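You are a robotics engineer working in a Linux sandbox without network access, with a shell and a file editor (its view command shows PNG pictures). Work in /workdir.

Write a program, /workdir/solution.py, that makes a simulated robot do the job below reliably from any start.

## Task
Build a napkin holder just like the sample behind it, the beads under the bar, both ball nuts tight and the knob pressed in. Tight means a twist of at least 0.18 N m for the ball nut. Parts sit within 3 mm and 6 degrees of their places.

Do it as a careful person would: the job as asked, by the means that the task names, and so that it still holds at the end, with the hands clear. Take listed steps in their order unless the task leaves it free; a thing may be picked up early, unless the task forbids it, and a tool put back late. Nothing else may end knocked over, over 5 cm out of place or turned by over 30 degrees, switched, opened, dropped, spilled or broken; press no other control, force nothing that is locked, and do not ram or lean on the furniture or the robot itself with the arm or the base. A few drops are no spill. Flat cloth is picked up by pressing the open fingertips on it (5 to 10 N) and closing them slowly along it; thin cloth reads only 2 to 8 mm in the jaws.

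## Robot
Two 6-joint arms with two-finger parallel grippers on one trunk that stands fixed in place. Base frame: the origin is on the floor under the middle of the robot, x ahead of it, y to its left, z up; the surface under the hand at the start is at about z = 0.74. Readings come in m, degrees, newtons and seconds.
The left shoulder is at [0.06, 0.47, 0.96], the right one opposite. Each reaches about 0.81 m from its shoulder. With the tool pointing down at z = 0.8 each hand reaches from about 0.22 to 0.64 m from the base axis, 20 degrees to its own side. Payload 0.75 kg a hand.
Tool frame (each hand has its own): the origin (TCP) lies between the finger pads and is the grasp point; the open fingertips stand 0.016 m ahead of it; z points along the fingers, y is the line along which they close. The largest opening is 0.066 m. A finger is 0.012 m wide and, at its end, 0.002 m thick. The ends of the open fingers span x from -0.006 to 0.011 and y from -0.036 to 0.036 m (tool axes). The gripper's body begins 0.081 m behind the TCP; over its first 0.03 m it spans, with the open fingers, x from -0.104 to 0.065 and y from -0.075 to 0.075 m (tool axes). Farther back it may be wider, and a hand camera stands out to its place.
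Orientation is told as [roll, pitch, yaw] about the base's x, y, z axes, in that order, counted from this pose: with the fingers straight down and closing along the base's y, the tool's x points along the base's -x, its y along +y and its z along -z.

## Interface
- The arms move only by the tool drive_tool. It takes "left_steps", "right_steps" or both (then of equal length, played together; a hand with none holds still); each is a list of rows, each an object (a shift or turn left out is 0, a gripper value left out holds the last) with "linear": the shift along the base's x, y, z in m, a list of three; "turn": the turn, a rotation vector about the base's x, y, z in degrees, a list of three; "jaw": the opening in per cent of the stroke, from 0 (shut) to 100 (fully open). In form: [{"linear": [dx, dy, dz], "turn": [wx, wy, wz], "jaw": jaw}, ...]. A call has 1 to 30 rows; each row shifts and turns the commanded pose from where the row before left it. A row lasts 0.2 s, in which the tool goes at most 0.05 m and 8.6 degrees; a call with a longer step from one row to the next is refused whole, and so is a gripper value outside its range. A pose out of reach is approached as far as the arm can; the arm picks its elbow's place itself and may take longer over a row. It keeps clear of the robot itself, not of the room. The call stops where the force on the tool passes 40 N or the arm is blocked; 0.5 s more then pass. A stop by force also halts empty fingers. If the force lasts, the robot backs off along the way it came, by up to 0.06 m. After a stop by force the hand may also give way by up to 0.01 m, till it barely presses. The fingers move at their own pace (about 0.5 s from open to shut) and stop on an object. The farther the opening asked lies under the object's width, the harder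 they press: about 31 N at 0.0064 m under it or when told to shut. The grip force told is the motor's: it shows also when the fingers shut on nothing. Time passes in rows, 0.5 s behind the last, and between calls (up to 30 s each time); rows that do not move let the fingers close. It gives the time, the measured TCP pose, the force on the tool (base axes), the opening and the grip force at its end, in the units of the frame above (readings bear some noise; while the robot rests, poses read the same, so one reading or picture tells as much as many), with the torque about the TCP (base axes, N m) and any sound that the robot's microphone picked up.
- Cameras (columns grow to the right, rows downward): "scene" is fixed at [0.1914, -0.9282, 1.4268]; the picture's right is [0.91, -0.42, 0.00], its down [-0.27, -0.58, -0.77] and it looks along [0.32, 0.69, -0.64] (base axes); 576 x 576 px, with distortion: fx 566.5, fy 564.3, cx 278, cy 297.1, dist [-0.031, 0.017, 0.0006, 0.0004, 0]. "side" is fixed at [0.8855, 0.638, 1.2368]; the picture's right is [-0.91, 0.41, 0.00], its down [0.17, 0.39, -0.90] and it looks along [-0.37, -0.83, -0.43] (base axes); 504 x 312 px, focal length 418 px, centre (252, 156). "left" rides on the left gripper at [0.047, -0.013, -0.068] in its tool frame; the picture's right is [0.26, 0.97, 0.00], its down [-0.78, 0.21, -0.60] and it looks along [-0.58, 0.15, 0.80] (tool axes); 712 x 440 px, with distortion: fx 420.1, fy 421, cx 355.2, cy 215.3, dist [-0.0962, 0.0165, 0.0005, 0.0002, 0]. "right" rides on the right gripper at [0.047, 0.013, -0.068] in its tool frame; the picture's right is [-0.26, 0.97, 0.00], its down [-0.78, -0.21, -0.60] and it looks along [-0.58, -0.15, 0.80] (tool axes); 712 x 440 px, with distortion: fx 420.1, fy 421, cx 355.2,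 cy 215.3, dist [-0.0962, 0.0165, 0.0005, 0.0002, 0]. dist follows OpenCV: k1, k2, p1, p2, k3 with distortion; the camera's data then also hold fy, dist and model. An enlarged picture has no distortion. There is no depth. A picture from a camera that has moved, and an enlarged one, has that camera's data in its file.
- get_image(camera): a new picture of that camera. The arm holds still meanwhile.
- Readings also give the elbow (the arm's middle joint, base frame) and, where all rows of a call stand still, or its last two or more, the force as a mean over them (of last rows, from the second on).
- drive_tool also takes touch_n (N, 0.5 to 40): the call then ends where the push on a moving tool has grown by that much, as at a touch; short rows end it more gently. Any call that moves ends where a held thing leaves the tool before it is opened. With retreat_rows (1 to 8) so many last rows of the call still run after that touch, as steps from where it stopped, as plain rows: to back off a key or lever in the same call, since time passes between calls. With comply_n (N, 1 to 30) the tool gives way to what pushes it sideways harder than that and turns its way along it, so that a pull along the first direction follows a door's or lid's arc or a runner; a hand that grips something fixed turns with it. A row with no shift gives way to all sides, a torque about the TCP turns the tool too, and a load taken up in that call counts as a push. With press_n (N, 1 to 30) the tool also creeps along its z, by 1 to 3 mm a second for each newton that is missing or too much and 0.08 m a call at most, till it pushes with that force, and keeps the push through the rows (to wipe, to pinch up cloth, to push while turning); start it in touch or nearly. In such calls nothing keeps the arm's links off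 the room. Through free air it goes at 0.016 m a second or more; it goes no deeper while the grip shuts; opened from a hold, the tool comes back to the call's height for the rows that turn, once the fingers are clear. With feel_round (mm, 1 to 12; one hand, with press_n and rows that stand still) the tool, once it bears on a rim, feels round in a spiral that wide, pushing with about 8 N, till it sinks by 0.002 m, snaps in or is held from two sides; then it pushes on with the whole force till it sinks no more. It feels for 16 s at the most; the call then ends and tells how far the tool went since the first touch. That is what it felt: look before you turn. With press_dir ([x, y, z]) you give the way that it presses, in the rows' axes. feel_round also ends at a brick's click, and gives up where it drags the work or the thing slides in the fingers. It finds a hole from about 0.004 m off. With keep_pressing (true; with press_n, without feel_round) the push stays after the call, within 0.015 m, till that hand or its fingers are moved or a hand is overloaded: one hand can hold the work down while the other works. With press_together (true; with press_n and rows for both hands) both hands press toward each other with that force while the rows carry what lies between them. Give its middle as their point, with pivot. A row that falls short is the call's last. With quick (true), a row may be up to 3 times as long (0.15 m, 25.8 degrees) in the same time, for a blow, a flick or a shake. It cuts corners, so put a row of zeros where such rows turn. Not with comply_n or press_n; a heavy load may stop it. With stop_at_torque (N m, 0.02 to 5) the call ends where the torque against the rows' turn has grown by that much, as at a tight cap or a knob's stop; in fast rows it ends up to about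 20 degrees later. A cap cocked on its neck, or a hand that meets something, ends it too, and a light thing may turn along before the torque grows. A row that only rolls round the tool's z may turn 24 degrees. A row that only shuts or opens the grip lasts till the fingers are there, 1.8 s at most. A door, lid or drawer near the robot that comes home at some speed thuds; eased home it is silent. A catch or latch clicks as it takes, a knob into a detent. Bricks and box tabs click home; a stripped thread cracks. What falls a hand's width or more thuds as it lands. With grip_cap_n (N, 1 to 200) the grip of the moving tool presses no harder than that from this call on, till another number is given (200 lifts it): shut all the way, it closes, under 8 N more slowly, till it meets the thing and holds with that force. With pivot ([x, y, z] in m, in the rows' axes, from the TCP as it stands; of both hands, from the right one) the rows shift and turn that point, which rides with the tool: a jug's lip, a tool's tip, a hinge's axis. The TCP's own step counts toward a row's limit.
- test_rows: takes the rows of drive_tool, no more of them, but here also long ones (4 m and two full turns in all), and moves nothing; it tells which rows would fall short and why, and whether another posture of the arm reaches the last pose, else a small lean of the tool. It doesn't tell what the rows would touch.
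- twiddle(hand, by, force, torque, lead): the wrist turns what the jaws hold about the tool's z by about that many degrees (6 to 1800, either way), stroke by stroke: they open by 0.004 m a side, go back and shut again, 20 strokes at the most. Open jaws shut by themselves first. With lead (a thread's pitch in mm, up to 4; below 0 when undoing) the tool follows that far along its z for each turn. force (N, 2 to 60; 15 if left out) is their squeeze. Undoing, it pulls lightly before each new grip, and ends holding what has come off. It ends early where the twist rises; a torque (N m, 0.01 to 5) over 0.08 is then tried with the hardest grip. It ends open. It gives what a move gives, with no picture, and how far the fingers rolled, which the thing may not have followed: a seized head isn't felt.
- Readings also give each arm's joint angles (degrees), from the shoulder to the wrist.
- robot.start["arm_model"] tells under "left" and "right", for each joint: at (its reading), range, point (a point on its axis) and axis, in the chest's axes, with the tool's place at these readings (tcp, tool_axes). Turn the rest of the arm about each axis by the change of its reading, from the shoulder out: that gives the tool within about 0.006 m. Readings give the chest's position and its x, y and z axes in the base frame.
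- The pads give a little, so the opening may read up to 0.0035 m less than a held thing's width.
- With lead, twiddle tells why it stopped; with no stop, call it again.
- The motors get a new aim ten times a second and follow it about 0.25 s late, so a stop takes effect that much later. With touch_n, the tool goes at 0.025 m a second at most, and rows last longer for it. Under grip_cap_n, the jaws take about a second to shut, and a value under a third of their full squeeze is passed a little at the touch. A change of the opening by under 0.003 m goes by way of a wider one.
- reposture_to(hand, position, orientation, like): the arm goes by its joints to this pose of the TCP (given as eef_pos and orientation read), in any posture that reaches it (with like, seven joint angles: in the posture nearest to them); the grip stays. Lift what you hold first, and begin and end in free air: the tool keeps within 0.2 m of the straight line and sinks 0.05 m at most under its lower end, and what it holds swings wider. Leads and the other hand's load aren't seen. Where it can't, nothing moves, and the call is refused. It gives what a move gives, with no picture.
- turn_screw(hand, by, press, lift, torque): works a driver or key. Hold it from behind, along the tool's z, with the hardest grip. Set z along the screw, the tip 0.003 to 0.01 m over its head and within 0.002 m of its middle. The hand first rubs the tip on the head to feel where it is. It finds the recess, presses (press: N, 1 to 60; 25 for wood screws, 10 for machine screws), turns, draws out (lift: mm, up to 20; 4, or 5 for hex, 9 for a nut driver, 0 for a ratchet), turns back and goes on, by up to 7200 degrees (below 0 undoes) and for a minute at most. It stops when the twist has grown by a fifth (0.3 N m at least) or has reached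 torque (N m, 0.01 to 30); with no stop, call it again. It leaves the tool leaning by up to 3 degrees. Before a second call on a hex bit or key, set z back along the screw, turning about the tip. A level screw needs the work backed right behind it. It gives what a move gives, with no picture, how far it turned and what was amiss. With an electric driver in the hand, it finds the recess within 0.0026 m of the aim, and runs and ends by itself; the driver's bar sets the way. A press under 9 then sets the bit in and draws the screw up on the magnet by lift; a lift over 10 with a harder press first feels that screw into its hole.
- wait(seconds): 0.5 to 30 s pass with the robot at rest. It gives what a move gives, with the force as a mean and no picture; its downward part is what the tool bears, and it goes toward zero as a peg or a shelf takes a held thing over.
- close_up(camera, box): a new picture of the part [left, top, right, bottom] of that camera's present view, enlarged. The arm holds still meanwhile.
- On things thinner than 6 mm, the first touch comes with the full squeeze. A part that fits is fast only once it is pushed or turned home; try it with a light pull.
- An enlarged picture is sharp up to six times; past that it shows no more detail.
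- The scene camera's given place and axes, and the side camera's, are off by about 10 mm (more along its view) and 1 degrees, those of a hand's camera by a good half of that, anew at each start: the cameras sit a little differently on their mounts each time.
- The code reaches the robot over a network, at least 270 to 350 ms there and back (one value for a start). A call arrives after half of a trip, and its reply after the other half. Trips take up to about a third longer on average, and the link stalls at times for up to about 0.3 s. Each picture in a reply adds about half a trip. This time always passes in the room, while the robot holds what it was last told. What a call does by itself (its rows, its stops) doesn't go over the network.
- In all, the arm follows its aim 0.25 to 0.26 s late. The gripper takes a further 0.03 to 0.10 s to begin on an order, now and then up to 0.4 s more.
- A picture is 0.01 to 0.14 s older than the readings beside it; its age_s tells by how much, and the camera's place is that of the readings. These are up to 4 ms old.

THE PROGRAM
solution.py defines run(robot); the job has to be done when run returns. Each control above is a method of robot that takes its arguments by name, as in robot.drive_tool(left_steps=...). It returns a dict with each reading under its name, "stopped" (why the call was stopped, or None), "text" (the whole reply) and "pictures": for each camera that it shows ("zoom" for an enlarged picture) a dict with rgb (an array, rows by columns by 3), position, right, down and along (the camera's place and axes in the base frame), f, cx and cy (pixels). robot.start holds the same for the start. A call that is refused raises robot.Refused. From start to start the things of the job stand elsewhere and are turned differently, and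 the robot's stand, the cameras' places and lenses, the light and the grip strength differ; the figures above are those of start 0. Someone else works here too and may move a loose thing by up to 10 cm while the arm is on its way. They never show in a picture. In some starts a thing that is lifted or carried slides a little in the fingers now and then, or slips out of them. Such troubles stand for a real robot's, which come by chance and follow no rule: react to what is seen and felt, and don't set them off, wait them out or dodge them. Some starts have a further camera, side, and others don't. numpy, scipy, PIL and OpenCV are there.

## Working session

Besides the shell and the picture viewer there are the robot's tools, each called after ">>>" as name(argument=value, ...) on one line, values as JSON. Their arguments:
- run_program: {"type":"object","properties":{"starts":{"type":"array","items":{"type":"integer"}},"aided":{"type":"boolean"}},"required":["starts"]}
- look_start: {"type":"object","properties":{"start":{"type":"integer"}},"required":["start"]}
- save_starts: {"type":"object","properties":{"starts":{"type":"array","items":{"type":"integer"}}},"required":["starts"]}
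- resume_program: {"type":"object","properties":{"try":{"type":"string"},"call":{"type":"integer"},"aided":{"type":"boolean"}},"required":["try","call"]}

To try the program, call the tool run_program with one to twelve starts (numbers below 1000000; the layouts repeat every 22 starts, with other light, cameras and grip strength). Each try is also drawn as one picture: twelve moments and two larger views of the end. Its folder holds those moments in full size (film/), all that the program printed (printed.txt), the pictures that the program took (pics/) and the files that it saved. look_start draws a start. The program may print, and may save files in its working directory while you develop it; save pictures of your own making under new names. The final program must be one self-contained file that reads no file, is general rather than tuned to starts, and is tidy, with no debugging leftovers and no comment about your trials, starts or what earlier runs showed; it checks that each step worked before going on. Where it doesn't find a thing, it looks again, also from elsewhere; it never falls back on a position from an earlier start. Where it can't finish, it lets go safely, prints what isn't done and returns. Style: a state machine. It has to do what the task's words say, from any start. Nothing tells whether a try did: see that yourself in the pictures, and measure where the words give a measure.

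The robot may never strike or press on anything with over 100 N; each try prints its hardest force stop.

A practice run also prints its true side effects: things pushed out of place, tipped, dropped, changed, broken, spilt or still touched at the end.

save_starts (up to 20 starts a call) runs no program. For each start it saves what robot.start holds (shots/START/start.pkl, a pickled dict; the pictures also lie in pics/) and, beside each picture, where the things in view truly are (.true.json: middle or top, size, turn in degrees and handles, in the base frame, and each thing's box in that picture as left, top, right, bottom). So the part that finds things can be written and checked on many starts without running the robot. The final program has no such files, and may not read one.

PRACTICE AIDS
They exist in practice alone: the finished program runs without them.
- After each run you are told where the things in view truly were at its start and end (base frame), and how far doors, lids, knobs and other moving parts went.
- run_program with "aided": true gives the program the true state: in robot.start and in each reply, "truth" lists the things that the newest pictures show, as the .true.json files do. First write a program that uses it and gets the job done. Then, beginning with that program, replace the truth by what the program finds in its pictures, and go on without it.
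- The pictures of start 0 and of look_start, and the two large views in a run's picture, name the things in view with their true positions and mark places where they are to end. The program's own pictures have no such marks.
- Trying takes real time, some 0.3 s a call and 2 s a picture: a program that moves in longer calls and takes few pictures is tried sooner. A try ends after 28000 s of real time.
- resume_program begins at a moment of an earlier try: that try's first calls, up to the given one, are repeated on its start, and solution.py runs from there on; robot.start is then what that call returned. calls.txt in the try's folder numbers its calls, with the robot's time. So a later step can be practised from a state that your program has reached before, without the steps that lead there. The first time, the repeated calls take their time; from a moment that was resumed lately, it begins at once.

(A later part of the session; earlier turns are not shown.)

```bash
cd /workdir; cat src/e_arm.py src/i_eyes.py
```

```text
# ---------------------------------------------------------------- arms

DEAD_BAND = vec(0.27, 0.65, 0.6, 0.1, 0.2, 0.3) * DEG       # how far a joint's command must lead before it follows
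RUN_UP = vec(0.9, 1.9, 2.0, 0.5, 0.9, 1.6) * DEG           # a swing of the command that surely crosses that band
GIVE = vec(0, 0.13, 0.2, 0.7, 0.6, 0) * DEG                # how far a joint sags for each N m
EASY_LOW = vec(-100, -60, 32, -115, 15, -167) * DEG
EASY_HIGH = vec(100, 63, 150, 115, 118, 167) * DEG
STROKE = 0.066
BEAM = vec(0.183, 0.864)                                    # the front and the top of the beam that carries the shoulders
HAND_BALLS = mm((4, -41, -9, 13), (4, 41, -9, 13), (-41, 0, -149, 45), (28, 0, -115, 23))


def clear_of_beam(T):
    """How far the hand is from the robot's beam, at a pose or a stack of them."""
    centres = T[..., ::2, :3] @ HAND_BALLS[:, :3].T + T[..., ::2, 3:]
    return (np.linalg.norm(np.maximum(centres - BEAM[:, None], 0), axis=-2) - HAND_BALLS[:, 3]).min(-1)


class Trouble(Exception):
    """Something is not as it should be; the job has to get its bearings again."""


class Arm:
    """One arm with its gripper and camera. Poses are true ones; joint angles are as the motors read them."""

    def __init__(self, robot, belief, hand):
        self.robot, self.belief, self.hand = robot, belief, hand
        start = robot.start
        self.kinematics = Kinematics(start["arm_model"][hand], start["chest position"])
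        self.shoulder = self.kinematics.shoulder
        self.told_mount = inv(tool_reading(start, hand)) @ camera_pose(start["pictures"][hand])
        self.names = [hand + " offsets", hand + " stand", hand + " mount"]
        belief.reset(self.names[0], np.zeros(6), vec(1.2, 0.7, 0.7, 2.5, 2.5, 2.5) * DEG)
        belief.reset(self.names[1], np.zeros(6), np.r_[0.008, 0.005, 0.003, vec(0.4, 0.4, 0.01) * DEG])
        belief.reset(self.names[2], np.zeros(6), np.r_[0.005, 0.005, 0.007, vec(0.5, 0.5, 0.5) * DEG])
        self.held = None
        self.read(start)
        self.aim = self.q - self.sag(self.q)
        self.planned = self.q
        self.axis = -UP      # the commanded direction of the fingers

    # what the readings mean

    def read(self, reply):
        told = self.kinematics.from_reading(reply[self.hand + "_joint angles"])
        self.q = self.agreed(told, tool_reading(reply, self.hand), 0.4)
        self.width = reply[self.hand + "_gripper_width"]
        self.squeeze = reply[self.hand + "_finger_force"]
        self.force = np.array(reply[self.hand + "_force"], float)
        self.moment = np.array(reply[self.hand + "_moment"], float)

    def agreed(self, q, told_pose, share):
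        """Joint angles between q and those of a told pose of the tool."""
        J = self.kinematics.jacobian(q) * vec(1, 1, 1, 0.25, 0.25, 0.25)[:, None]
        miss = difference(told_pose, self.kinematics.forward(q)) * vec(1, 1, 1, 0.25, 0.25, 0.25)
        return q + share * np.linalg.solve(J.T @ J + 1e-4 * np.eye(6), J.T @ miss)

    def sag(self, q):
        T, points, axes = self.kinematics.chain(q)
        torque = np.zeros(6)
        for centre, mass, last in (((points[1] + points[2]) / 2, 0.8, 2), ((points[2] + points[3]) / 2, 0.9, 3),
                                   (0.6 * points[3] + 0.4 * T[:3, 3], 0.9, 6)):
            arm = centre - points[:last]
            torque[:last] += 9.8 * mass * (arm[:, 0] * axes[:last, 1] - arm[:, 1] * axes[:last, 0])
        return GIVE * torque

    def stand(self, error):
        R = rot(error[3:])
        return pose(self.shoulder + error[:3] - R @ self.shoulder, R)

    def tool_at(self, q):
        return self.stand(self.belief[self.names[1]]) @ self.kinematics.forward(q + self.belief[self.names[0]])

    def camera_function(self, q):
        return lambda offsets, stand, mount: (self.stand(stand) @ self.kinematics.forward(q + offsets)
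                                              @ nudged(self.told_mount, mount))

    @property
    def T(self):
        return self.tool_at(self.q)

    @property
    def mount(self):
        return nudged(self.told_mount, self.belief[self.names[2]])

    def solve(self, T):
        """The joint readings that put the tool at T, a pose or a stack of them."""
        return self.kinematics.inverse(inv(self.stand(self.belief[self.names[1]])) @ T) - self.belief[self.names[0]]

    def joints_for(self, T, slack=0.0):
        """The joint readings for a pose, or None if it is out of easy reach."""
        q = self.solve(T)
        return q if (q > EASY_LOW - slack).all() and (q < EASY_HIGH + slack).all() and clear_of_beam(T) > 0.003 else None

    def strain(self, T):
        """How awkward each pose of a stack is; infinite out of easy reach."""
        q = self.solve(T)
        room = np.nan_to_num(np.minimum(q - EASY_LOW, EASY_HIGH - q), nan=-1.0)
        room = np.concatenate([room, 15 * (clear_of_beam(T)[..., None] - 0.012)], -1)
        cost = (np.maximum(1 - room / (18 * DEG), 0) ** 2).sum(-1) + np.nan_to_num(0.2 * q[..., 3] ** 2 + 0.03 * q[..., 5] ** 2)
        return np.where((room > 0).all(-1), cost, np.inf)

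    # motion

    def play(self, rows, jaw=None, rest=0, **options):
        """Drive these rows, then stand still for rest rows; a held part that is gone is struck from the world."""
        rows = rows + [{} for _ in range(rest if rows else max(rest, 1))]
        if jaw is not None:
            rows[0] = {**rows[0], "jaw": float(np.clip(jaw / STROKE * 100, 0, 100))}
        for first in range(0, len(rows), 30):
            reply = self.robot.drive_tool(**{self.hand + "_steps": rows[first:first + 30]}, **options)
            self.read(reply)
            log_reply(self, reply)  #dbg
            if reply["stopped"]:
                self.lose_aim()
                break
        part = self.held
        if part and self.width < part.grasp.width - 0.0045:
            part.move(None)
            raise Trouble(f"the {part.kind.name} slipped out of the fingers")
        return reply

    def send(self, steps, jaw=None, rest=0, **options):
        """Nudge the commanded pose by these steps, a row or more for each."""
        rows, command = [], self.kinematics.forward(self.aim)
        for step in steps:
            pieces = math.ceil(max(norm(step[:3]) / 0.049, norm(step[3:]) / (8.5 * DEG), 1e-6))
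            rows += [{"linear": (step[:3] / pieces).tolist(), "turn": (step[3:] / pieces / DEG).tolist()}] * pieces
            command, self.axis = nudged(command, step), rot(step[3:]) @ self.axis
        aim = self.kinematics.inverse(command)
        self.aim = self.aim if np.isnan(aim).any() else aim
        return self.play(rows, jaw, rest, **options)

    def lose_aim(self):
        """After the robot has changed its command by itself, tell it from how hard the tool is pushed."""
        self.planned = self.q
        self.aim = self.q - self.sag(self.q) - GIVE * 1.4 * (self.kinematics.jacobian(self.q)[:3].T @ self.force)
        self.axis = self.kinematics.forward(self.aim)[:3, 2]

    def roll(self, angle, rate, **options):
        """Turn the last joint alone by the angle, at most by rate in each row."""
        count = math.ceil(abs(angle) / rate)
        self.aim, self.planned = (q + vec(0, 0, 0, 0, 0, angle) for q in (self.aim, self.planned))
        return self.play([{"turn": (self.axis * angle / count / DEG).tolist()}] * count, **options)

    def bear(self, force, **options):
        """Move the command so that the tool, if it is blocked, presses down the harder by that force, and not sideways."""
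        change = GIVE * (self.kinematics.jacobian(self.q)[:3].T @ (-UP * force))
        commands = [self.kinematics.forward(self.aim + change * share) for share in np.linspace(0, 1, 2 + int(abs(force) / 8))]
        return self.send([difference(b, a) for a, b in zip(commands, commands[1:])], **options)

    def drive(self, path, jaw=None, rest=0, run_up=None, **options):
        """Follow a joint path through free air, the command leading by the joints' sag and friction.

        With run_up, each joint comes to its last angle from the side that those signs give."""
        q = self.planned
        lag = np.clip(self.aim - q + self.sag(q), -DEAD_BAND, DEAD_BAND)
        aims = [self.aim]
        for target in path:
            lag = np.clip(lag + 12 * np.where(np.abs(target - q) > 0.02 * DEG, target - q, 0), -DEAD_BAND, DEAD_BAND)
            q = target
            aims.append(q - self.sag(q) + lag)
        if run_up is not None:
            lag = run_up * DEAD_BAND
            aims[-1:] = [q - self.sag(q) + lag - run_up * RUN_UP * share for share in (1, 1, 0.6, 0.25, 0)]
        commands = [self.kinematics.forward(aim) for aim in aims]
        reply = self.send([difference(b, a) for a, b in zip(commands, commands[1:])], jaw, rest, **options)
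        if reply["stopped"]:
            raise Trouble(reply["stopped"])
        self.planned, self.aim = self.q, self.q - self.sag(self.q) + lag

    def slide(self, shifts, jaw=None, rest=0, turn=np.zeros(3), **options):
        """Shift the command, a row for each shift; the first row also makes the turn."""
        true = self.kinematics.jacobian(self.q + self.belief[self.names[0]])
        told = self.kinematics.jacobian(self.q)
        rates = rot(self.belief[self.names[1]][3:]) @ (true @ np.linalg.inv(told))[:3, :3]
        steps = [np.r_[np.linalg.solve(rates, shift), 0, 0, 0] for shift in shifts]
        steps[0][3:] = turn
        planned = self.kinematics.inverse(nudged(self.kinematics.forward(self.planned), sum(steps)))
        self.planned = self.planned if np.isnan(planned).any() else planned
        return self.send(steps, jaw, rest, **options)

    def straight(self, start, end, step=0.02):
        """The joint path of a straight move, or None where it leaves the arm's reach."""
        d = difference(end, start)
        n = math.ceil(max(norm(d[:3]) / step, norm(d[3:]) / (7 * DEG), 1e-6))
        path = [self.joints_for(nudged(start, d * (i + 1) / n), 4 * DEG) for i in range(n)]
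        return None if any(q is None for q in path) else path

    def swing(self, start, end, step=0.04):
        """The joint path of a move by the joints, eased at its end."""
        samples = [self.kinematics.forward(start + (end - start) * s) for s in np.linspace(0, 1, 7)]
        rates = np.array([difference(a, b) for a, b in zip(samples, samples[1:])]) * 6
        n = math.ceil(max(np.linalg.norm(rates[:, :3], axis=1).max() / step,
                          np.linalg.norm(rates[:, 3:], axis=1).max() / (7.6 * DEG), np.abs(end - start).max() / (12 * DEG), 1e-6))
        shares = np.r_[np.arange(1, n) / n, 1 - 0.3 / n, 1] if n > 1 else [1.0]
        return [start + (end - start) * s for s in shares]

    def sides(self, q, direction):
        """The way in which each joint turns as the tool goes on in that direction."""
        rates = np.linalg.solve(self.kinematics.jacobian(q), np.r_[direction, 0, 0, 0])
        return np.where(rates > -0.3, 1.0, -1.0)

    def settle(self, T, point, within, span=0.0):
        """Bring a point of the tool so near over where the pose T has it, ready to go down; span weighs the tool's turn.

        The joints stick and slip, so the tool comes in afresh, always from the same side, until it happens to stop right."""
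        place = apply(T, point)
        side = unit(np.cross(UP, place - self.shoulder))
        for attempt in range(8):
            miss, turn = place - apply(self.T, point), difference(T, self.T)[3:]
            if norm(np.r_[miss[:2], 0.15 * miss[2], span * turn * vec(0.3, 0.3, 1)]) < within * (1 + 0.08 * attempt):
                break
            share, turn = (1.0, 0.75, 0.55)[min(attempt, 2)], turn * (norm(turn) > 0.3 * DEG)
            miss = place - apply(nudged(self.T, np.r_[0, 0, 0, turn]), point)
            self.slide([0.018 * UP, miss * share - 0.007 * side, np.zeros(3), 0.007 * side - 0.006 * UP] + [-0.004 * UP] * 3,
                       rest=1, turn=turn * share)
            self.planned = self.q
        log("  settle", attempt, miss * 1e3, difference(T, self.T)[3:] / DEG)  #dbg


# ---------------------------------------------------------------- looking

WORK = vec(0.17, -0.78, TABLE_Z), vec(0.85, 0.5, TRAY_Z)     # where the arms can get at things
SURE, LIKELY = 0.8, 0.5                                      # the worth of a fit beyond doubt, and of one worth a closer look


class Eyes:
    """Takes the pictures and keeps the belief and the world in step with them."""

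    def __init__(self, robot, belief, world):
        self.robot, self.belief, self.world = robot, belief, world
        self.told_scene = camera_pose(robot.start["pictures"]["scene"])
        belief.reset("scene", np.zeros(6), np.r_[0.01, 0.01, 0.015, vec(1, 1, 1) * DEG])
        self.refuted = []

    def scene_camera(self, error):
        return nudged(self.told_scene, error)

    def scene_views(self, corners=None):
        """The scene camera's picture, followed by enlargements that cover the table between two corners."""
        views = [View(self.robot.get_image(camera="scene")["pictures"]["scene"])]
        whole = views[0]
        whole.T = self.scene_camera(self.belief["scene"])
        if corners is not None:
            x, y = np.meshgrid(*(np.arange(corners[0][i], corners[1][i], 0.02) for i in (0, 1)))
            for box in tiles(whole, whole.project(np.c_[x.ravel(), y.ravel(), np.full(x.size, TRAY_Z)])):
                views.append(View(self.robot.close_up(camera="scene", box=box)["pictures"]["zoom"]))
                views[-1].T = whole.T @ inv(self.told_scene) @ views[-1].T
        return views

    def sighting(self, fixture, assumed, camera, names):
        """The pose at which the fixture appears to a camera that is assumed to stand at a given pose."""
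        return (lambda *values: assumed @ inv(camera(*values[:-1])) @ level_pose(values[-1], fixture.level)), names + [fixture.name]

    def place_anew(self, fixture, fit, assumed, camera, names):
        self.belief.reset(fixture.name, vec(*fit.T[:2, 3], yaw_of(fit.T)), vec(0.05, 0.05, 0.2))
        seen, noise = fit.measurement()
        self.belief.update(*self.sighting(fixture, assumed, camera, names), seen, noise + spread(0.0005, 0.1))

    def find_fixture(self, fixture, views, camera, names, corners=WORK):
        """Search the views for a fixture, whatever was known of its place; tells whether it was found."""
        world = self.world
        seats = world.stores if fixture is world.rack else [seat for seat in world.seats if seat.fixture is fixture and seat.done]
        taken = [other for other in world.fixtures if other is not fixture and other.found]
        fit = spot_fixture(views, fixture, fixture.members + [(seat.kind.shape, seat.local) for seat in seats], corners, taken)
        if fit:
            self.place_anew(fixture, fit, views[0].T, camera, names)
        return fit is not None

    def base_drawn(self, T, rod):
        """The base has been drawn to about T by a rod, and may have turned about that more or less than foreseen."""
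        self.belief.reset("base", vec(*T[:2, 3], yaw_of(T)), vec(0.003, 0.003, 0.01))
        swivel = np.r_[np.cross(UP, -T[:3, :3] @ RODS[rod])[:2], 1] * 6 * DEG
        self.belief.covariance[np.ix_(*[self.belief.slots["base"]] * 2)] += np.outer(swivel, swivel)

    def hand_view(self, arm, picture=None):
        picture = picture or self.robot.get_image(camera=arm.hand)["pictures"][arm.hand]
        arm.q = arm.agreed(arm.q, camera_pose(picture) @ inv(arm.told_mount), 0.5)
        view = View(picture)
        view.T = arm.mount
        view.blind = cv2.dilate(view.covered(finger_solids(arm.width), SAME).astype(np.uint8), np.ones((7, 7), np.uint8)) > 0
        view.T = arm.T @ arm.mount
        return view

    def learn_mount(self, arm, picture=None):
        """Tell from the outline of the fingers how the camera sits on the hand; tells whether they were made out."""
        view = View(picture or self.robot.get_image(camera=arm.hand)["pictures"][arm.hand])
        assumed = view.T = arm.mount
        fit = locate(view, [(finger_edges(arm.width), SAME)], SAME, spread(0.007, 0.6, assumed[:3, 3], SAME))
        log("mount", arm.hand, fit.support, fit.count)  #dbg
        if fit.support > 0.5:
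            seen, noise = fit.measurement()
            self.belief.update(lambda error: assumed @ inv(nudged(arm.told_mount, error)), arm.names[2:], seen,
                               noise + spread(0.0004, 0.25))
        return fit.support > 0.5

    def look(self, arm):
        """Take a picture with the hand's camera and learn from the fixtures in it.

        view.marks lists those that were made out, view.missed those that should have been and were not."""
        view = self.hand_view(arm)
        camera = arm.camera_function(arm.q)
        report = []  #dbg
        for fixture in self.world.fixtures[:3]:
            self.belief.loosen(fixture.name, fixture.loose)
            function, names = self.sighting(fixture, view.T, camera, arm.names)
            T, doubt = self.belief.predict(function, names)
            screens = self.world.screens(view, T, 0.2, fixture)
            if len(contour(view, fixture.members, T, screens)[0]) < 70:
                continue
            floor = spread(0.0002, 0.04, view.T[:3, 3], T)
            doubt = doubt * 2 + floor * 4
            fit = locate(view, fixture.members, T, doubt, screens, np.trace(doubt[:3, :3]) > 0.003 ** 2)
            if fit.support < 0.7:
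                shifted_fit = locate(view, fixture.members, T, doubt + spread((0.012, 0.012, 1e-4), (0.01, 0.01, 5)), screens)
                if shifted_fit.support > max(fit.support + 0.12, 0.65) and shifted_fit.count > 100:
                    fit = shifted_fit
                    self.belief.loosen(fixture.name, vec(0.02, 0.02, 0.15))
                    report.append("shifted")  #dbg
            seen, noise = fit.measurement()
            surprise = -1  #dbg
            if fit.support > 0.55:
                surprise = self.belief.update(function, names, seen, noise + floor, 30)
                if surprise > 30 and fit.support > 0.7:
                    self.belief.loosen(fixture.name, vec(0.005, 0.005, 0.05))
                    surprise = self.belief.update(function, names, seen, noise + floor, 60)
                    report.append("loosened")  #dbg
                if surprise < 60:
                    view.marks.append(fixture)
                view.T = arm.T @ arm.mount
            if fixture not in view.marks and fit.count > 120:
                view.missed.append(fixture)
            report.append("%s %.2f/%d/%.0f" % (fixture.name, fit.support, fit.count, surprise))  #dbg
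        log("look", arm.hand, *report)  #dbg
        note_view(self, arm, view)  #dbg
        return view

    def check_hold(self, view, arm):
        """Measure how the held part sits in the fingers; tells whether it could be made out."""
        part = arm.held
        pad = apply(arm.T, TIP - mm(0, 0, 3))
        fits = []
        for shift, turn in ((0.001, 2.0), (0.004, 9.0)):
            axes = np.kron(np.eye(2), arm.T[:3, :3])
            doubt = carried(axes @ spread((shift, 0.0004, shift), (0.7, turn, 0.7)) @ axes.T, pad, part.T[:3, 3])
            fits.append(locate(view, part.members, part.T, doubt, (), shift > 0.002))
            if fits[0].support > 0.8:
                break
        fit = fits[-1] if fits[-1].support > fits[0].support + 0.08 else fits[0]
        log("hold", part.kind.name, [(round(f.support, 2), f.count) for f in fits], difference(inv(arm.T) @ fit.T, part.local) * U6)  #dbg
        if fit.support > 0.5:
            part.move(fit.T, arm=arm)
        note_part(part)  #dbg
        return fit.support > 0.5

    def inspect(self, view, seat):
        """Measure how high the part stands in a seat; tells whether it is there."""
        part = seat.part
        T = pose(seat.T[:3, 3] + UP * (part.T - seat.T)[2, 3], part.T[:3, :3])
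        tilt = 2.5 if part.kind.length > 0.06 else 1.0
        doubt = spread((0.0005, 0.0005, 0.003), (tilt, tilt, 0.7), T[:3, 3] - UP * part.kind.depth, T)
        fit = match_part(view, self.world, part, T, doubt)
        log("inspect", part.kind.name, "%.2f %.2f/%d" % (fit.worth, fit.support, fit.count), difference(fit.T, pose(seat.T[:3, 3], T[:3, :3])) * U6)  #dbg
        if fit.worth > LIKELY:
            part.move(fit.T, seat)
        note_part(part)  #dbg
        return fit.worth > LIKELY

    def search(self, view, part, zone):
        """The best fit of a loose part in an overhead view, among all the ways in which it can lie."""
        kind, best = part.kind, None
        for rests in (kind.rests[:1], kind.rests[1:]) if kind.length > 0.05 else (kind.rests,):
            if rests and (best is None or best.worth < SURE):
                best = max(spot_part(view, self.world, part, rests, 4, zone) + [best] * bool(best), key=lambda fit: fit.worth, default=None)
        return best

    def refind(self, view, part, reach):
        """Find a part in a hand's picture, within reach of where it was thought to be; tells whether it is there."""
        T, world = part.T, self.world
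        fit = match_part(view, world, part, T, spread((0.002, 0.002, 0.0015 if part.seat else 0.0006), (1.5, 1.5, 2)))
        log("refind", part.kind.name, "%.2f %.2f/%d" % (fit.worth, fit.support, fit.count), difference(fit.T, T) * U6)  #dbg
        seated = part.seat is not None and fit.worth > LIKELY
        if not seated and (fit.worth < SURE or part.kind.length > 0.1):
            flat = overhead([view], *around(T[:3, 3], reach + part.kind.length / 2 + 0.01), 0.001)
            rough = self.search(flat, part, lambda points: np.linalg.norm((points - T[:3, 3])[:, :2], axis=1) < reach)
            if rough:
                turned = pose(UP * nearest_rest(part.kind, rough.T)[0][2, 3], rough.T[:3, :3])
                other = identify(view, world, Relief(world.things(part)), part, view.project(rough.T[:3, 3]), turned)
                log("  other", "%.2f %.2f %.2f/%d" % (rough.worth, other.worth, other.support, other.count), difference(other.T, T) * U6)  #dbg
                fit = other if other.worth > fit.worth + 0.02 else fit
        found = fit.worth > LIKELY and fit.count > 30
        if found:
            part.move(fit.T, part.seat if seated else None)
        note_part(part)  #dbg
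        return found

    def find_parts(self, views, parts, margin, corners=WORK):
        """Look for these parts in the rack, and loose up to margin outside the fixtures' outline."""
        world = self.world
        flat = overhead(views, *corners, 0.001)
        self.find_stored(flat, parts)
        for part in sorted(parts, key=lambda part: -part.kind.length):
            def zone(points):
                allowed = world.beyond(points) < margin
                for kind, place in self.refuted:
                    allowed &= kind is not part.kind or np.linalg.norm((points - place)[:, :2], axis=1) > 0.015
                return allowed
            if part.local is None:
                fit = self.search(flat, part, zone)
                log("search", part.kind.name, fit and (round(fit.worth, 2), fit.T[:3, 3] * 1e3, fit.T[2, :3]))  #dbg
                if fit and fit.worth > (0.72 if part.kind.tint in (PALE, DARK) else LIKELY):
                    part.move(fit.T)

    def find_stored(self, view, parts):
        for seat in self.world.stores:
            kinds = SPINDLES if seat.kind in SPINDLES else [seat.kind]
            missing = [part for part in parts if part.local is None and part.kind in kinds]
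            if missing and not seat.part:
                fits = {part.kind: match_part(view, self.world, part, seat.T, spread(0.001, 0.5), False) for part in missing}
                fit = next(iter(fits.values()))
                if fit.support > 0.62 and fit.count > 20:
                    light, _, yellow = np.median(view.hues()[within(view, fit.pixels)], 0)
                    wood = np.median(view.hues()[::5, ::5, 2][~view.blind[::5, ::5]])
                    kind = seat.kind if len(kinds) == 1 else SPINDLES[int(light + 3 * (yellow - wood) > -0.25)]
                    log("stored", kind.name, "%.2f %.2f" % (fit.support, light + 3 * (yellow - wood)))  #dbg
                    for part in [part for part in missing if part.kind is kind][:1]:
                        part.move(seat.T, seat)
```

```bash
cd /workdir; cat src/f_kit.py src/g_world.py
```

```text
# ---------------------------------------------------------------- kinds of parts

TEAL = (-2.5, -3.0, -0.6), (1.5, -0.22, 0.4)        # bounds on the hues of View.hues
BRASS = (-1.8, 0.05, 0.52), (1.5, 0.8, 3.0), (0.5, -0.05, 0.28), (2.0, 0.25, 3.0)
PALE = (-0.7, 0.08, 0.1), (1.2, 0.42, 0.58)
DARK = (-3.0, 0.06, -0.1), (-0.2, 0.55, 0.4)
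WALNUT = (-1.5, 0.1, -0.1), (0.05, 0.5, 0.3)
GREY_GREEN = (-0.4, -0.16, -0.15), (1.0, 0.1, 0.24)

TIP = mm(3.1, 0, 16)                                # the middle of the fingertips' ends, in the tool's axes
ON_SIDE = rot_x(math.pi / 2)
HALF_TURNS = [np.eye(3), rot_z(math.pi), rot_x(math.pi), rot_y(math.pi)]


def turns(step, over=360):
    return [rot_z(a * DEG) for a in range(0, over, step)]


class Grasp:
    """A way to pinch a part: the tool's pose T in the part's axes, the width there, and the gap left beside it when open.

    With a fitting grasp the part can be put in its place. A skewed one turns into its plain one as the fingers shut."""

    def __init__(self, T, width, cost=0.0, fitting=True, gap=4 * MM, plain=None):
        self.T, self.width, self.cost, self.fitting, self.gap, self.plain = T, width, cost, fitting, gap, plain or self


def pinch(width, floor, tilt, along=0, cost=0.0, fitting=True, frame=np.eye(3), skews=()):
    """Grasps that close along the frame's y, tilted along its x, with the fingers' lowest corner at the height floor."""
    t = tilt * DEG
    T = pose(mm(along + 3.5 * math.sin(t), 0, floor + 5 * abs(math.sin(t))), tool_axes(0, t)) @ pose(-TIP)
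    plain = Grasp(pose(R=frame) @ T, width * MM, cost + ((tilt - 6) / 35) ** 2, fitting)
    grasps, middle = [plain], pose(mm(along, 0, floor + 4))
    for yaw, lean in skews:
        skewed = shifted(middle @ pose(R=rot_z(yaw * DEG) @ rot_x(lean * DEG)) @ inv(middle) @ T, mm(0, 0, 0.1 * abs(lean)))
        grasps.append(Grasp(pose(R=frame) @ skewed, plain.width, abs(yaw) / 10 + abs(lean) / 5, fitting,
                            (4 + 0.1 * abs(yaw) + 0.08 * abs(lean)) * MM, plain))
    return grasps


class Kind:
    """What is known of a sort of part: its looks, the turns that leave it the same, how it can lie and be held."""

    def __init__(self, name, shape, tint, alike, rests, grasps, stands=True):
        self.name, self.shape, self.tint, self.grasps, self.stands = name, shape, tint, sum(grasps, []), stands
        self.alike = np.array([pose(R=R) for R in alike])
        self.rests = [pose(mm(0, 0, height), R) for R, height in rests]
        corners = np.vstack(shape.solids)
        self.low, self.high = corners.min(0), corners.max(0)
        self.length, self.depth = float((self.high - self.low).max()), -self.low[2]
        self.round = len(alike) > 4
        steps = [np.linspace(a, b, math.ceil((b - a) / 0.014) + 1) for a, b in zip(self.low, self.high)]
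        self.bulk = np.array(list(itertools.product(*steps)))

    def resting(self, rests):
        """These rests, turned about the vertical in steps so fine that one of them matches."""
        step = 3 if self.length > 0.1 else 6 if self.length > 0.05 else 15
        poses = []
        for rest in rests:
            over = step if self.round and abs(rest[2, 2]) > 0.99 else 360 if len(self.alike) == 24 else 180
            poses += [pose(R=R) @ rest for R in turns(step, over)]
        return poses


def ring_kind(name, tint, shape, radius, half_height, floor):
    grasps = [pinch(2 * radius, floor + raised, tilt, cost=0.5 * raised)
              for tilt in (-45, -30, -15, 0, 8, 16, 24, 32, 45, 60) for raised in (0, 1.5)]
    grasps += [pinch(2 * radius, floor + raised, tilt, fitting=False) for tilt in (-90, -75, 75, 90) for raised in (0, 2)]
    grasps += [pinch(2 * half_height, -2, tilt, along, 1.0, False, ON_SIDE) for tilt in (0, 20) for along in (-3, 0, 3)]
    return Kind(name, shape, tint, [R @ F for R in turns(15) for F in HALF_TURNS[::2]],
                [(np.eye(3), half_height), (ON_SIDE, radius)], grasps)


def strip_kind(name, tint, shape, half_width, places):
    skews = sorted({(yaw * k, lean * j) for yaw, lean in ((12, 0), (24, 0), (0, 8), (0, 15), (15, 8), (24, 15))
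                    for k in (-1, 1) for j in (-1, 1)})
    grasps = [pinch(2 * half_width, -4.5, tilt, along, (along / 25) ** 2 * 0.5, abs(along) <= 22, skews=skews * (tilt > 10))
              for tilt in (-15, 0, 10, 20, 30, 38) for along in places]
    grasps += [pinch(2 * half_width, -1.5, tilt, along, 1.5 + (along / 25) ** 2 * 0.5, abs(along) <= 22)
               for tilt in (0, 15) for along in places]
    grasps += [pinch(12, 2, tilt, along, (along / 25) ** 2 * 0.5, False, ON_SIDE) for tilt in (0, 15, 30) for along in places]
    return Kind(name, shape, tint, HALF_TURNS, [(np.eye(3), 6), (ON_SIDE, half_width)], grasps)


def spindle_kind(name, tint):
    grasps = [pinch(8, 31.2, tilt, cost=0.0 if -9 < tilt < 19 else 2.0) for tilt in (-55, -40, -8, 0, 6, 12, 18, 28, 40, 55)]
    return Kind(name, spindle_shape(), tint, [R @ F for R in turns(15) for F in HALF_TURNS[::2]], [(ON_SIDE, 6.5)],
                grasps, stands=False)


BEAD = ring_kind("bead", TEAL, bead_shape(), 9.4, 6, -4.5)
COLLAR = ring_kind("collar", BRASS, collar_shape(), 8, 4, -2.8)
BAR = strip_kind("bar", TEAL, bar_shape(), 12, (-84, -55, -22, 0, 22, 55, 84))
RAIL = strip_kind("rail", PALE, rail_shape(), 11, (-68, -45, -18, 0, 18, 45, 68))
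DARK_SPINDLE = spindle_kind("dark spindle", DARK)
PALE_SPINDLE = spindle_kind("pale spindle", PALE)
PLATE = Kind("name plate", plate_shape(), PALE, HALF_TURNS[:2], [(np.eye(3), 14), (ON_SIDE, 3)],
             [pinch(6, 2, tilt, along, (along / 20) ** 2 * 0.5, skews=[(0, lean) for lean in (-6, 6, -11, 11, -16, 16)])
              for tilt in (-15, 0, 10, 20, 30, 40, 50) for along in (-28, -14, 0, 14, 28)])
NUT = Kind("ball nut", nut_shape(), DARK, turns(15), [(np.eye(3), 12.5)],
           [pinch(25, -7, 0, along=-3.1)] + [pinch(25, -7, tilt, fitting=False) for tilt in (-15, 12, 24, 35)])
KNOB = Kind("knob", knob_shape(), BRASS, turns(15), [(np.eye(3), 0), (rot_x(100 * DEG), 7.5), (rot_x(math.pi), 23)],
            [pinch(22, 12, tilt) for tilt in (-50, -35, -15, 0, 8, 16, 24, 35, 50)], stands=False)
SPINDLES = (DARK_SPINDLE, PALE_SPINDLE)


# ---------------------------------------------------------------- the holder


class Seat:
    """A place for a part in a fixture. Going down, the part first meets something at the first of the heights entries."""

    def __init__(self, kind, local, entries, push):
        self.kind, self.local, self.entries, self.push = kind, local, mm(*entries), push
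        self.fixture, self.part, self.done, self.failures = None, None, False, 0

    @property
    def T(self):
        return self.fixture.T @ self.local


def holder_seats(spindle_kinds):
    """The holder's seats in the order of work; the spindles' kinds are listed hole by hole."""
    def on_rods(kind, height, entries, push, R=None):
        return [Seat(kind, pose((x, 0, height * MM), R), entries, push) for x in (-ROD_X, ROD_X)]
    holes = [(x, y, 30 * MM) for x in (-ROD_X, ROD_X) for y in HOLES_Y]
    return [on_rods(BEAD, 6, [93], 0),
            [Seat(BAR, pose(mm(0, 0, 18)), [81], 0)],
            [Seat(kind, pose(hole), [10.5], 26) for kind, hole in zip(spindle_kinds, holes)],
            [Seat(PLATE, pose((0, SLOT_Y, 17.8 * MM)), [8], 20)],
            on_rods(RAIL, 66, [33, 10.5], 30, rot_z(math.pi / 2)),
            on_rods(COLLAR, 76, [21], 0),
            on_rods(NUT, 92.5, [13], 0),
            [Seat(KNOB, pose(mm(0, 0, 24)), [8], 28)]]


def rack_seats():
    sockets = [Seat(PALE_SPINDLE, pose(mm(x, y, 30)), [10.5], 0) for x in (-30, 40) for y in (-84, -28, 28, 84)]
    return sockets + [Seat(PLATE, pose(mm(110, 0, 17.8), rot_z(math.pi / 2)), [8], 0)]


SLOT = slot_shape()
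BASE_MEMBERS = [(base_shape(), SAME), (SLOT, pose((0, SLOT_Y, 0)))]
TRAY_MEMBERS = [(block_shape(150, 120, 16), SAME)]
RACK_MEMBERS = TRAY_MEMBERS + [(SLOT, pose(mm(110, 0, 0), rot_z(math.pi / 2)))] + [
    (peg_shape(), pose(mm(-105, y, 0))) for y in (-84, -28, 28, 84)]
ON_PLINTH = pose(mm(0, 0, 18), rot_z(-35 * DEG))
SAMPLE_MEMBERS = [(block_shape(123, 128, 40), SAME)] + [(shape, ON_PLINTH @ M) for shape, M in BASE_MEMBERS + [
    (seat.kind.shape, seat.local) for group in holder_seats(SPINDLES * 4) for seat in group]]


# ---------------------------------------------------------------- what stands on the table

AREA = vec(0.12, -0.86, TABLE_Z), vec(1.12, 0.62, TRAY_Z)


class Fixture:
    """A thing that stands flat on the table; its place is part of the belief. Its origin is the middle of its top."""

    def __init__(self, name, belief, members, level, tint, loose):
        self.name, self.belief, self.members, self.level, self.tint, self.loose = name, belief, members, level, tint, loose

    @property
    def found(self):
        return self.name in self.belief.slots

    @property
    def T(self):
        return level_pose(self.belief[self.name], self.level)

    @property
    def corners(self):
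        return apply(self.T, self.members[0][0].solids[0][[1, 3, 7, 5]])


class Part:
    """A part that lies loose, sits in a seat, or is held; unseen, it has no pose."""

    def __init__(self, kind):
        self.kind, self.members = kind, [(kind.shape, SAME)]
        self.local, self.seat, self.arm = None, None, None
        self.grasp, self.failed = None, []      # how it is held, and the arms and grasps with which something went wrong

    def move(self, T, seat=None, arm=None):
        if self.seat:
            self.seat.part, self.seat.done = None, False
        if self.arm:
            self.arm.held = None
        self.seat, self.arm = seat, arm
        self.local = inv(seat.fixture.T) @ T if seat else inv(arm.T) @ T if arm else T
        if seat:
            seat.part = self
        if arm:
            arm.held = self

    @property
    def T(self):
        return self.seat.fixture.T @ self.local if self.seat else self.arm.T @ self.local if self.arm else self.local

    @property
    def done(self):
        return bool(self.seat and self.seat.done)


def nearest_rest(kind, T):
    """The way of lying that is nearest to the pose, and the direction in the part that would then point up."""
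    options = [(rest, up) for rest in kind.rests for up in kind.alike[:, :3, :3] @ rest[2, :3]]
    return max(options, key=lambda option: option[1] @ T[2, :3])


class Relief:
    """The height of things over the table, in mm on a grid of 1 mm."""

    def __init__(self, things, ground=None):
        size = np.round((AREA[1] - AREA[0])[:2] / MM).astype(int)
        self.heights = {0: ground.heights[0].copy() if ground else np.zeros(size, np.uint8)}
        for thing in things:
            for shape, M in thing.members:
                self.add(shape, thing.T @ M)

    def add(self, shape, T):
        grid = self.heights[0]
        for corners, planes in zip(shape.solids, shape.planes()):
            cells = (apply(T, corners) - AREA[0])[:, :2] / MM
            low, high = np.clip([np.floor(cells.min(0)), np.ceil(cells.max(0))], 0, grid.shape).astype(int)
            x, y = (AREA[0][i] + (np.arange(low[i], high[i]) + 0.5) * MM - T[i, 3] for i in (0, 1))
            top, bottom = np.full((len(x), len(y)), 1.0), np.full((len(x), len(y)), -1.0)
            for (nx, ny, nz), offset in zip(planes[:, :3] @ T[:3, :3].T, planes[:, 3]):
                z = -(nx * x[:, None] + ny * y[None, :] + offset) / (nz if abs(nz) > 1e-6 else 1e-6)
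                top, bottom = (top, np.maximum(bottom, z)) if nz < -1e-6 else (np.minimum(top, z), bottom)
            height = np.where(top > bottom, np.clip(np.round((top + T[2, 3] - TABLE_Z) / MM), 0, 255), 0)
            window = grid[low[0]:high[0], low[1]:high[1]]
            np.maximum(window, height.astype(np.uint8), out=window)

    def grown(self, margin):
        if margin not in self.heights:
            step = min(margin, 2 - margin % 2)
            kernel = cv2.getStructuringElement(cv2.MORPH_RECT if margin % 8 in (1, 6) else cv2.MORPH_ELLIPSE, (2 * step + 1,) * 2)
            self.heights[margin] = cv2.dilate(self.grown(margin - step), kernel)
        return self.heights[margin]

    def cells(self, points):
        size = self.heights[0].shape
        x, y = (np.clip(((points[..., i] - AREA[0][i]) * 1000).astype(np.int32), 0, size[i] - 1) for i in (0, 1))
        return x * size[1] + y

    def top(self, points, margin=0):
        """The highest level within margin mm of each point."""
        return TABLE_Z + self.grown(margin).take(self.cells(points)) * MM

    def rooms(self, points, *margins):
        """For each margin, how far the lowest of each set of points is above what stands within so many mm of it."""
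        cells, heights = self.cells(points), ((points[..., 2] - TABLE_Z) / MM).astype(np.float32)
        return [(heights - self.grown(margin).take(cells)).min(-1) * MM for margin in margins]

    def lay(self, kind, T):
        """The pose in which a part comes to rest if lowered from T; a long one may lean on an edge."""
        rest, up = nearest_rest(kind, T)
        level = pose(T[:3, 3], turn_between(T[:3, :3] @ up, UP) @ T[:3, :3])
        if kind.length < 0.08:
            ring = np.array([T[:3, 3] + 5 * MM * heading(a) for a in range(7)])
            return shifted(level, UP * (np.median(self.top(ring)) + rest[2, 3] - T[2, 3]))
        steps = [np.linspace(a + 0.0005, b - 0.0005, math.ceil((b - a) / 0.003)) for a, b in zip(kind.low, kind.high)]
        steps[np.abs(up).argmax()] = [0.0]
        sole, laid = np.array(list(itertools.product(*steps))) - up * rest[2, 3], level
        for _ in range(2):
            points = apply(laid, sole)
            plane = linprog((0, 0, 1), -np.c_[points[:, :2] - points[:, :2].mean(0), np.ones(len(points))], -self.top(points),
                            bounds=[(-1, 1), (-1, 1), (0, 2)]).x
            normal = unit(vec(-plane[0], -plane[1], 1))
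            laid = pose((T[0, 3], T[1, 3], plane[2] + rest[2, 3] * normal[2]), turn_between(UP, normal) @ level[:3, :3])
        return laid


class World:
    """The fixtures, the parts and their seats."""

    def __init__(self, belief):
        self.base = Fixture("base", belief, BASE_MEMBERS, BASE_Z, WALNUT, vec(0.4 * MM, 0.4 * MM, 0.2 * DEG))
        still = vec(0.1 * MM, 0.1 * MM, 0.03 * DEG)
        self.rack = Fixture("rack", belief, RACK_MEMBERS, TRAY_Z, GREY_GREEN, still)
        self.tray = Fixture("tray", belief, TRAY_MEMBERS, TRAY_Z, GREY_GREEN, still)
        self.sample = Fixture("sample", belief, SAMPLE_MEMBERS, PLINTH_Z, TEAL, still)
        self.fixtures = [self.base, self.rack, self.tray, self.sample]
        self.stores = rack_seats()
        for seat in self.stores:
            seat.fixture = self.rack
        self.stages, self.parts, self.outline = [], [], None

    def lay_out(self, spindle_kinds):
        self.stages = holder_seats(spindle_kinds)
        for seat in self.seats:
            seat.fixture = self.base
        self.parts = [Part(seat.kind) for seat in self.seats]
        self.outline = ConvexHull(np.vstack([fixture.corners for fixture in self.fixtures])[:, :2]).equations

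    @property
    def seats(self):
        return [seat for stage in self.stages for seat in stage]

    def things(self, *without):
        """All that stands on the table at a known place."""
        known = [fixture for fixture in self.fixtures if fixture.found]
        known += [part for part in self.parts if part.local is not None and not part.arm]
        return [thing for thing in known if thing not in without]

    def screens(self, view, T, size, *without):
        """The shapes that may hide, from the view, some of what is within size of T."""
        eye = view.T[:3, 3]
        sight, distance = unit(T[:3, 3] - eye), norm(T[:3, 3] - eye)
        found = []
        for thing in self.things(*without) + [part for part in self.parts if part.arm and part not in without]:
            for shape, M in thing.members:
                M = thing.T @ M
                offset = M[:3, 3] - eye
                if norm(np.cross(offset, sight)) < shape.radius() + size * min(1.0, (offset @ sight + shape.radius()) / distance):
                    found.append((shape, M, 0.0015 if isinstance(thing, Part) else -0.001))
        return found

    def beyond(self, points):
        """How far points lie outside the outline of the fixtures, within which there surely is table."""
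        return (points[..., :2] @ self.outline[:, :2].T + self.outline[:, 2]).max(-1)
```

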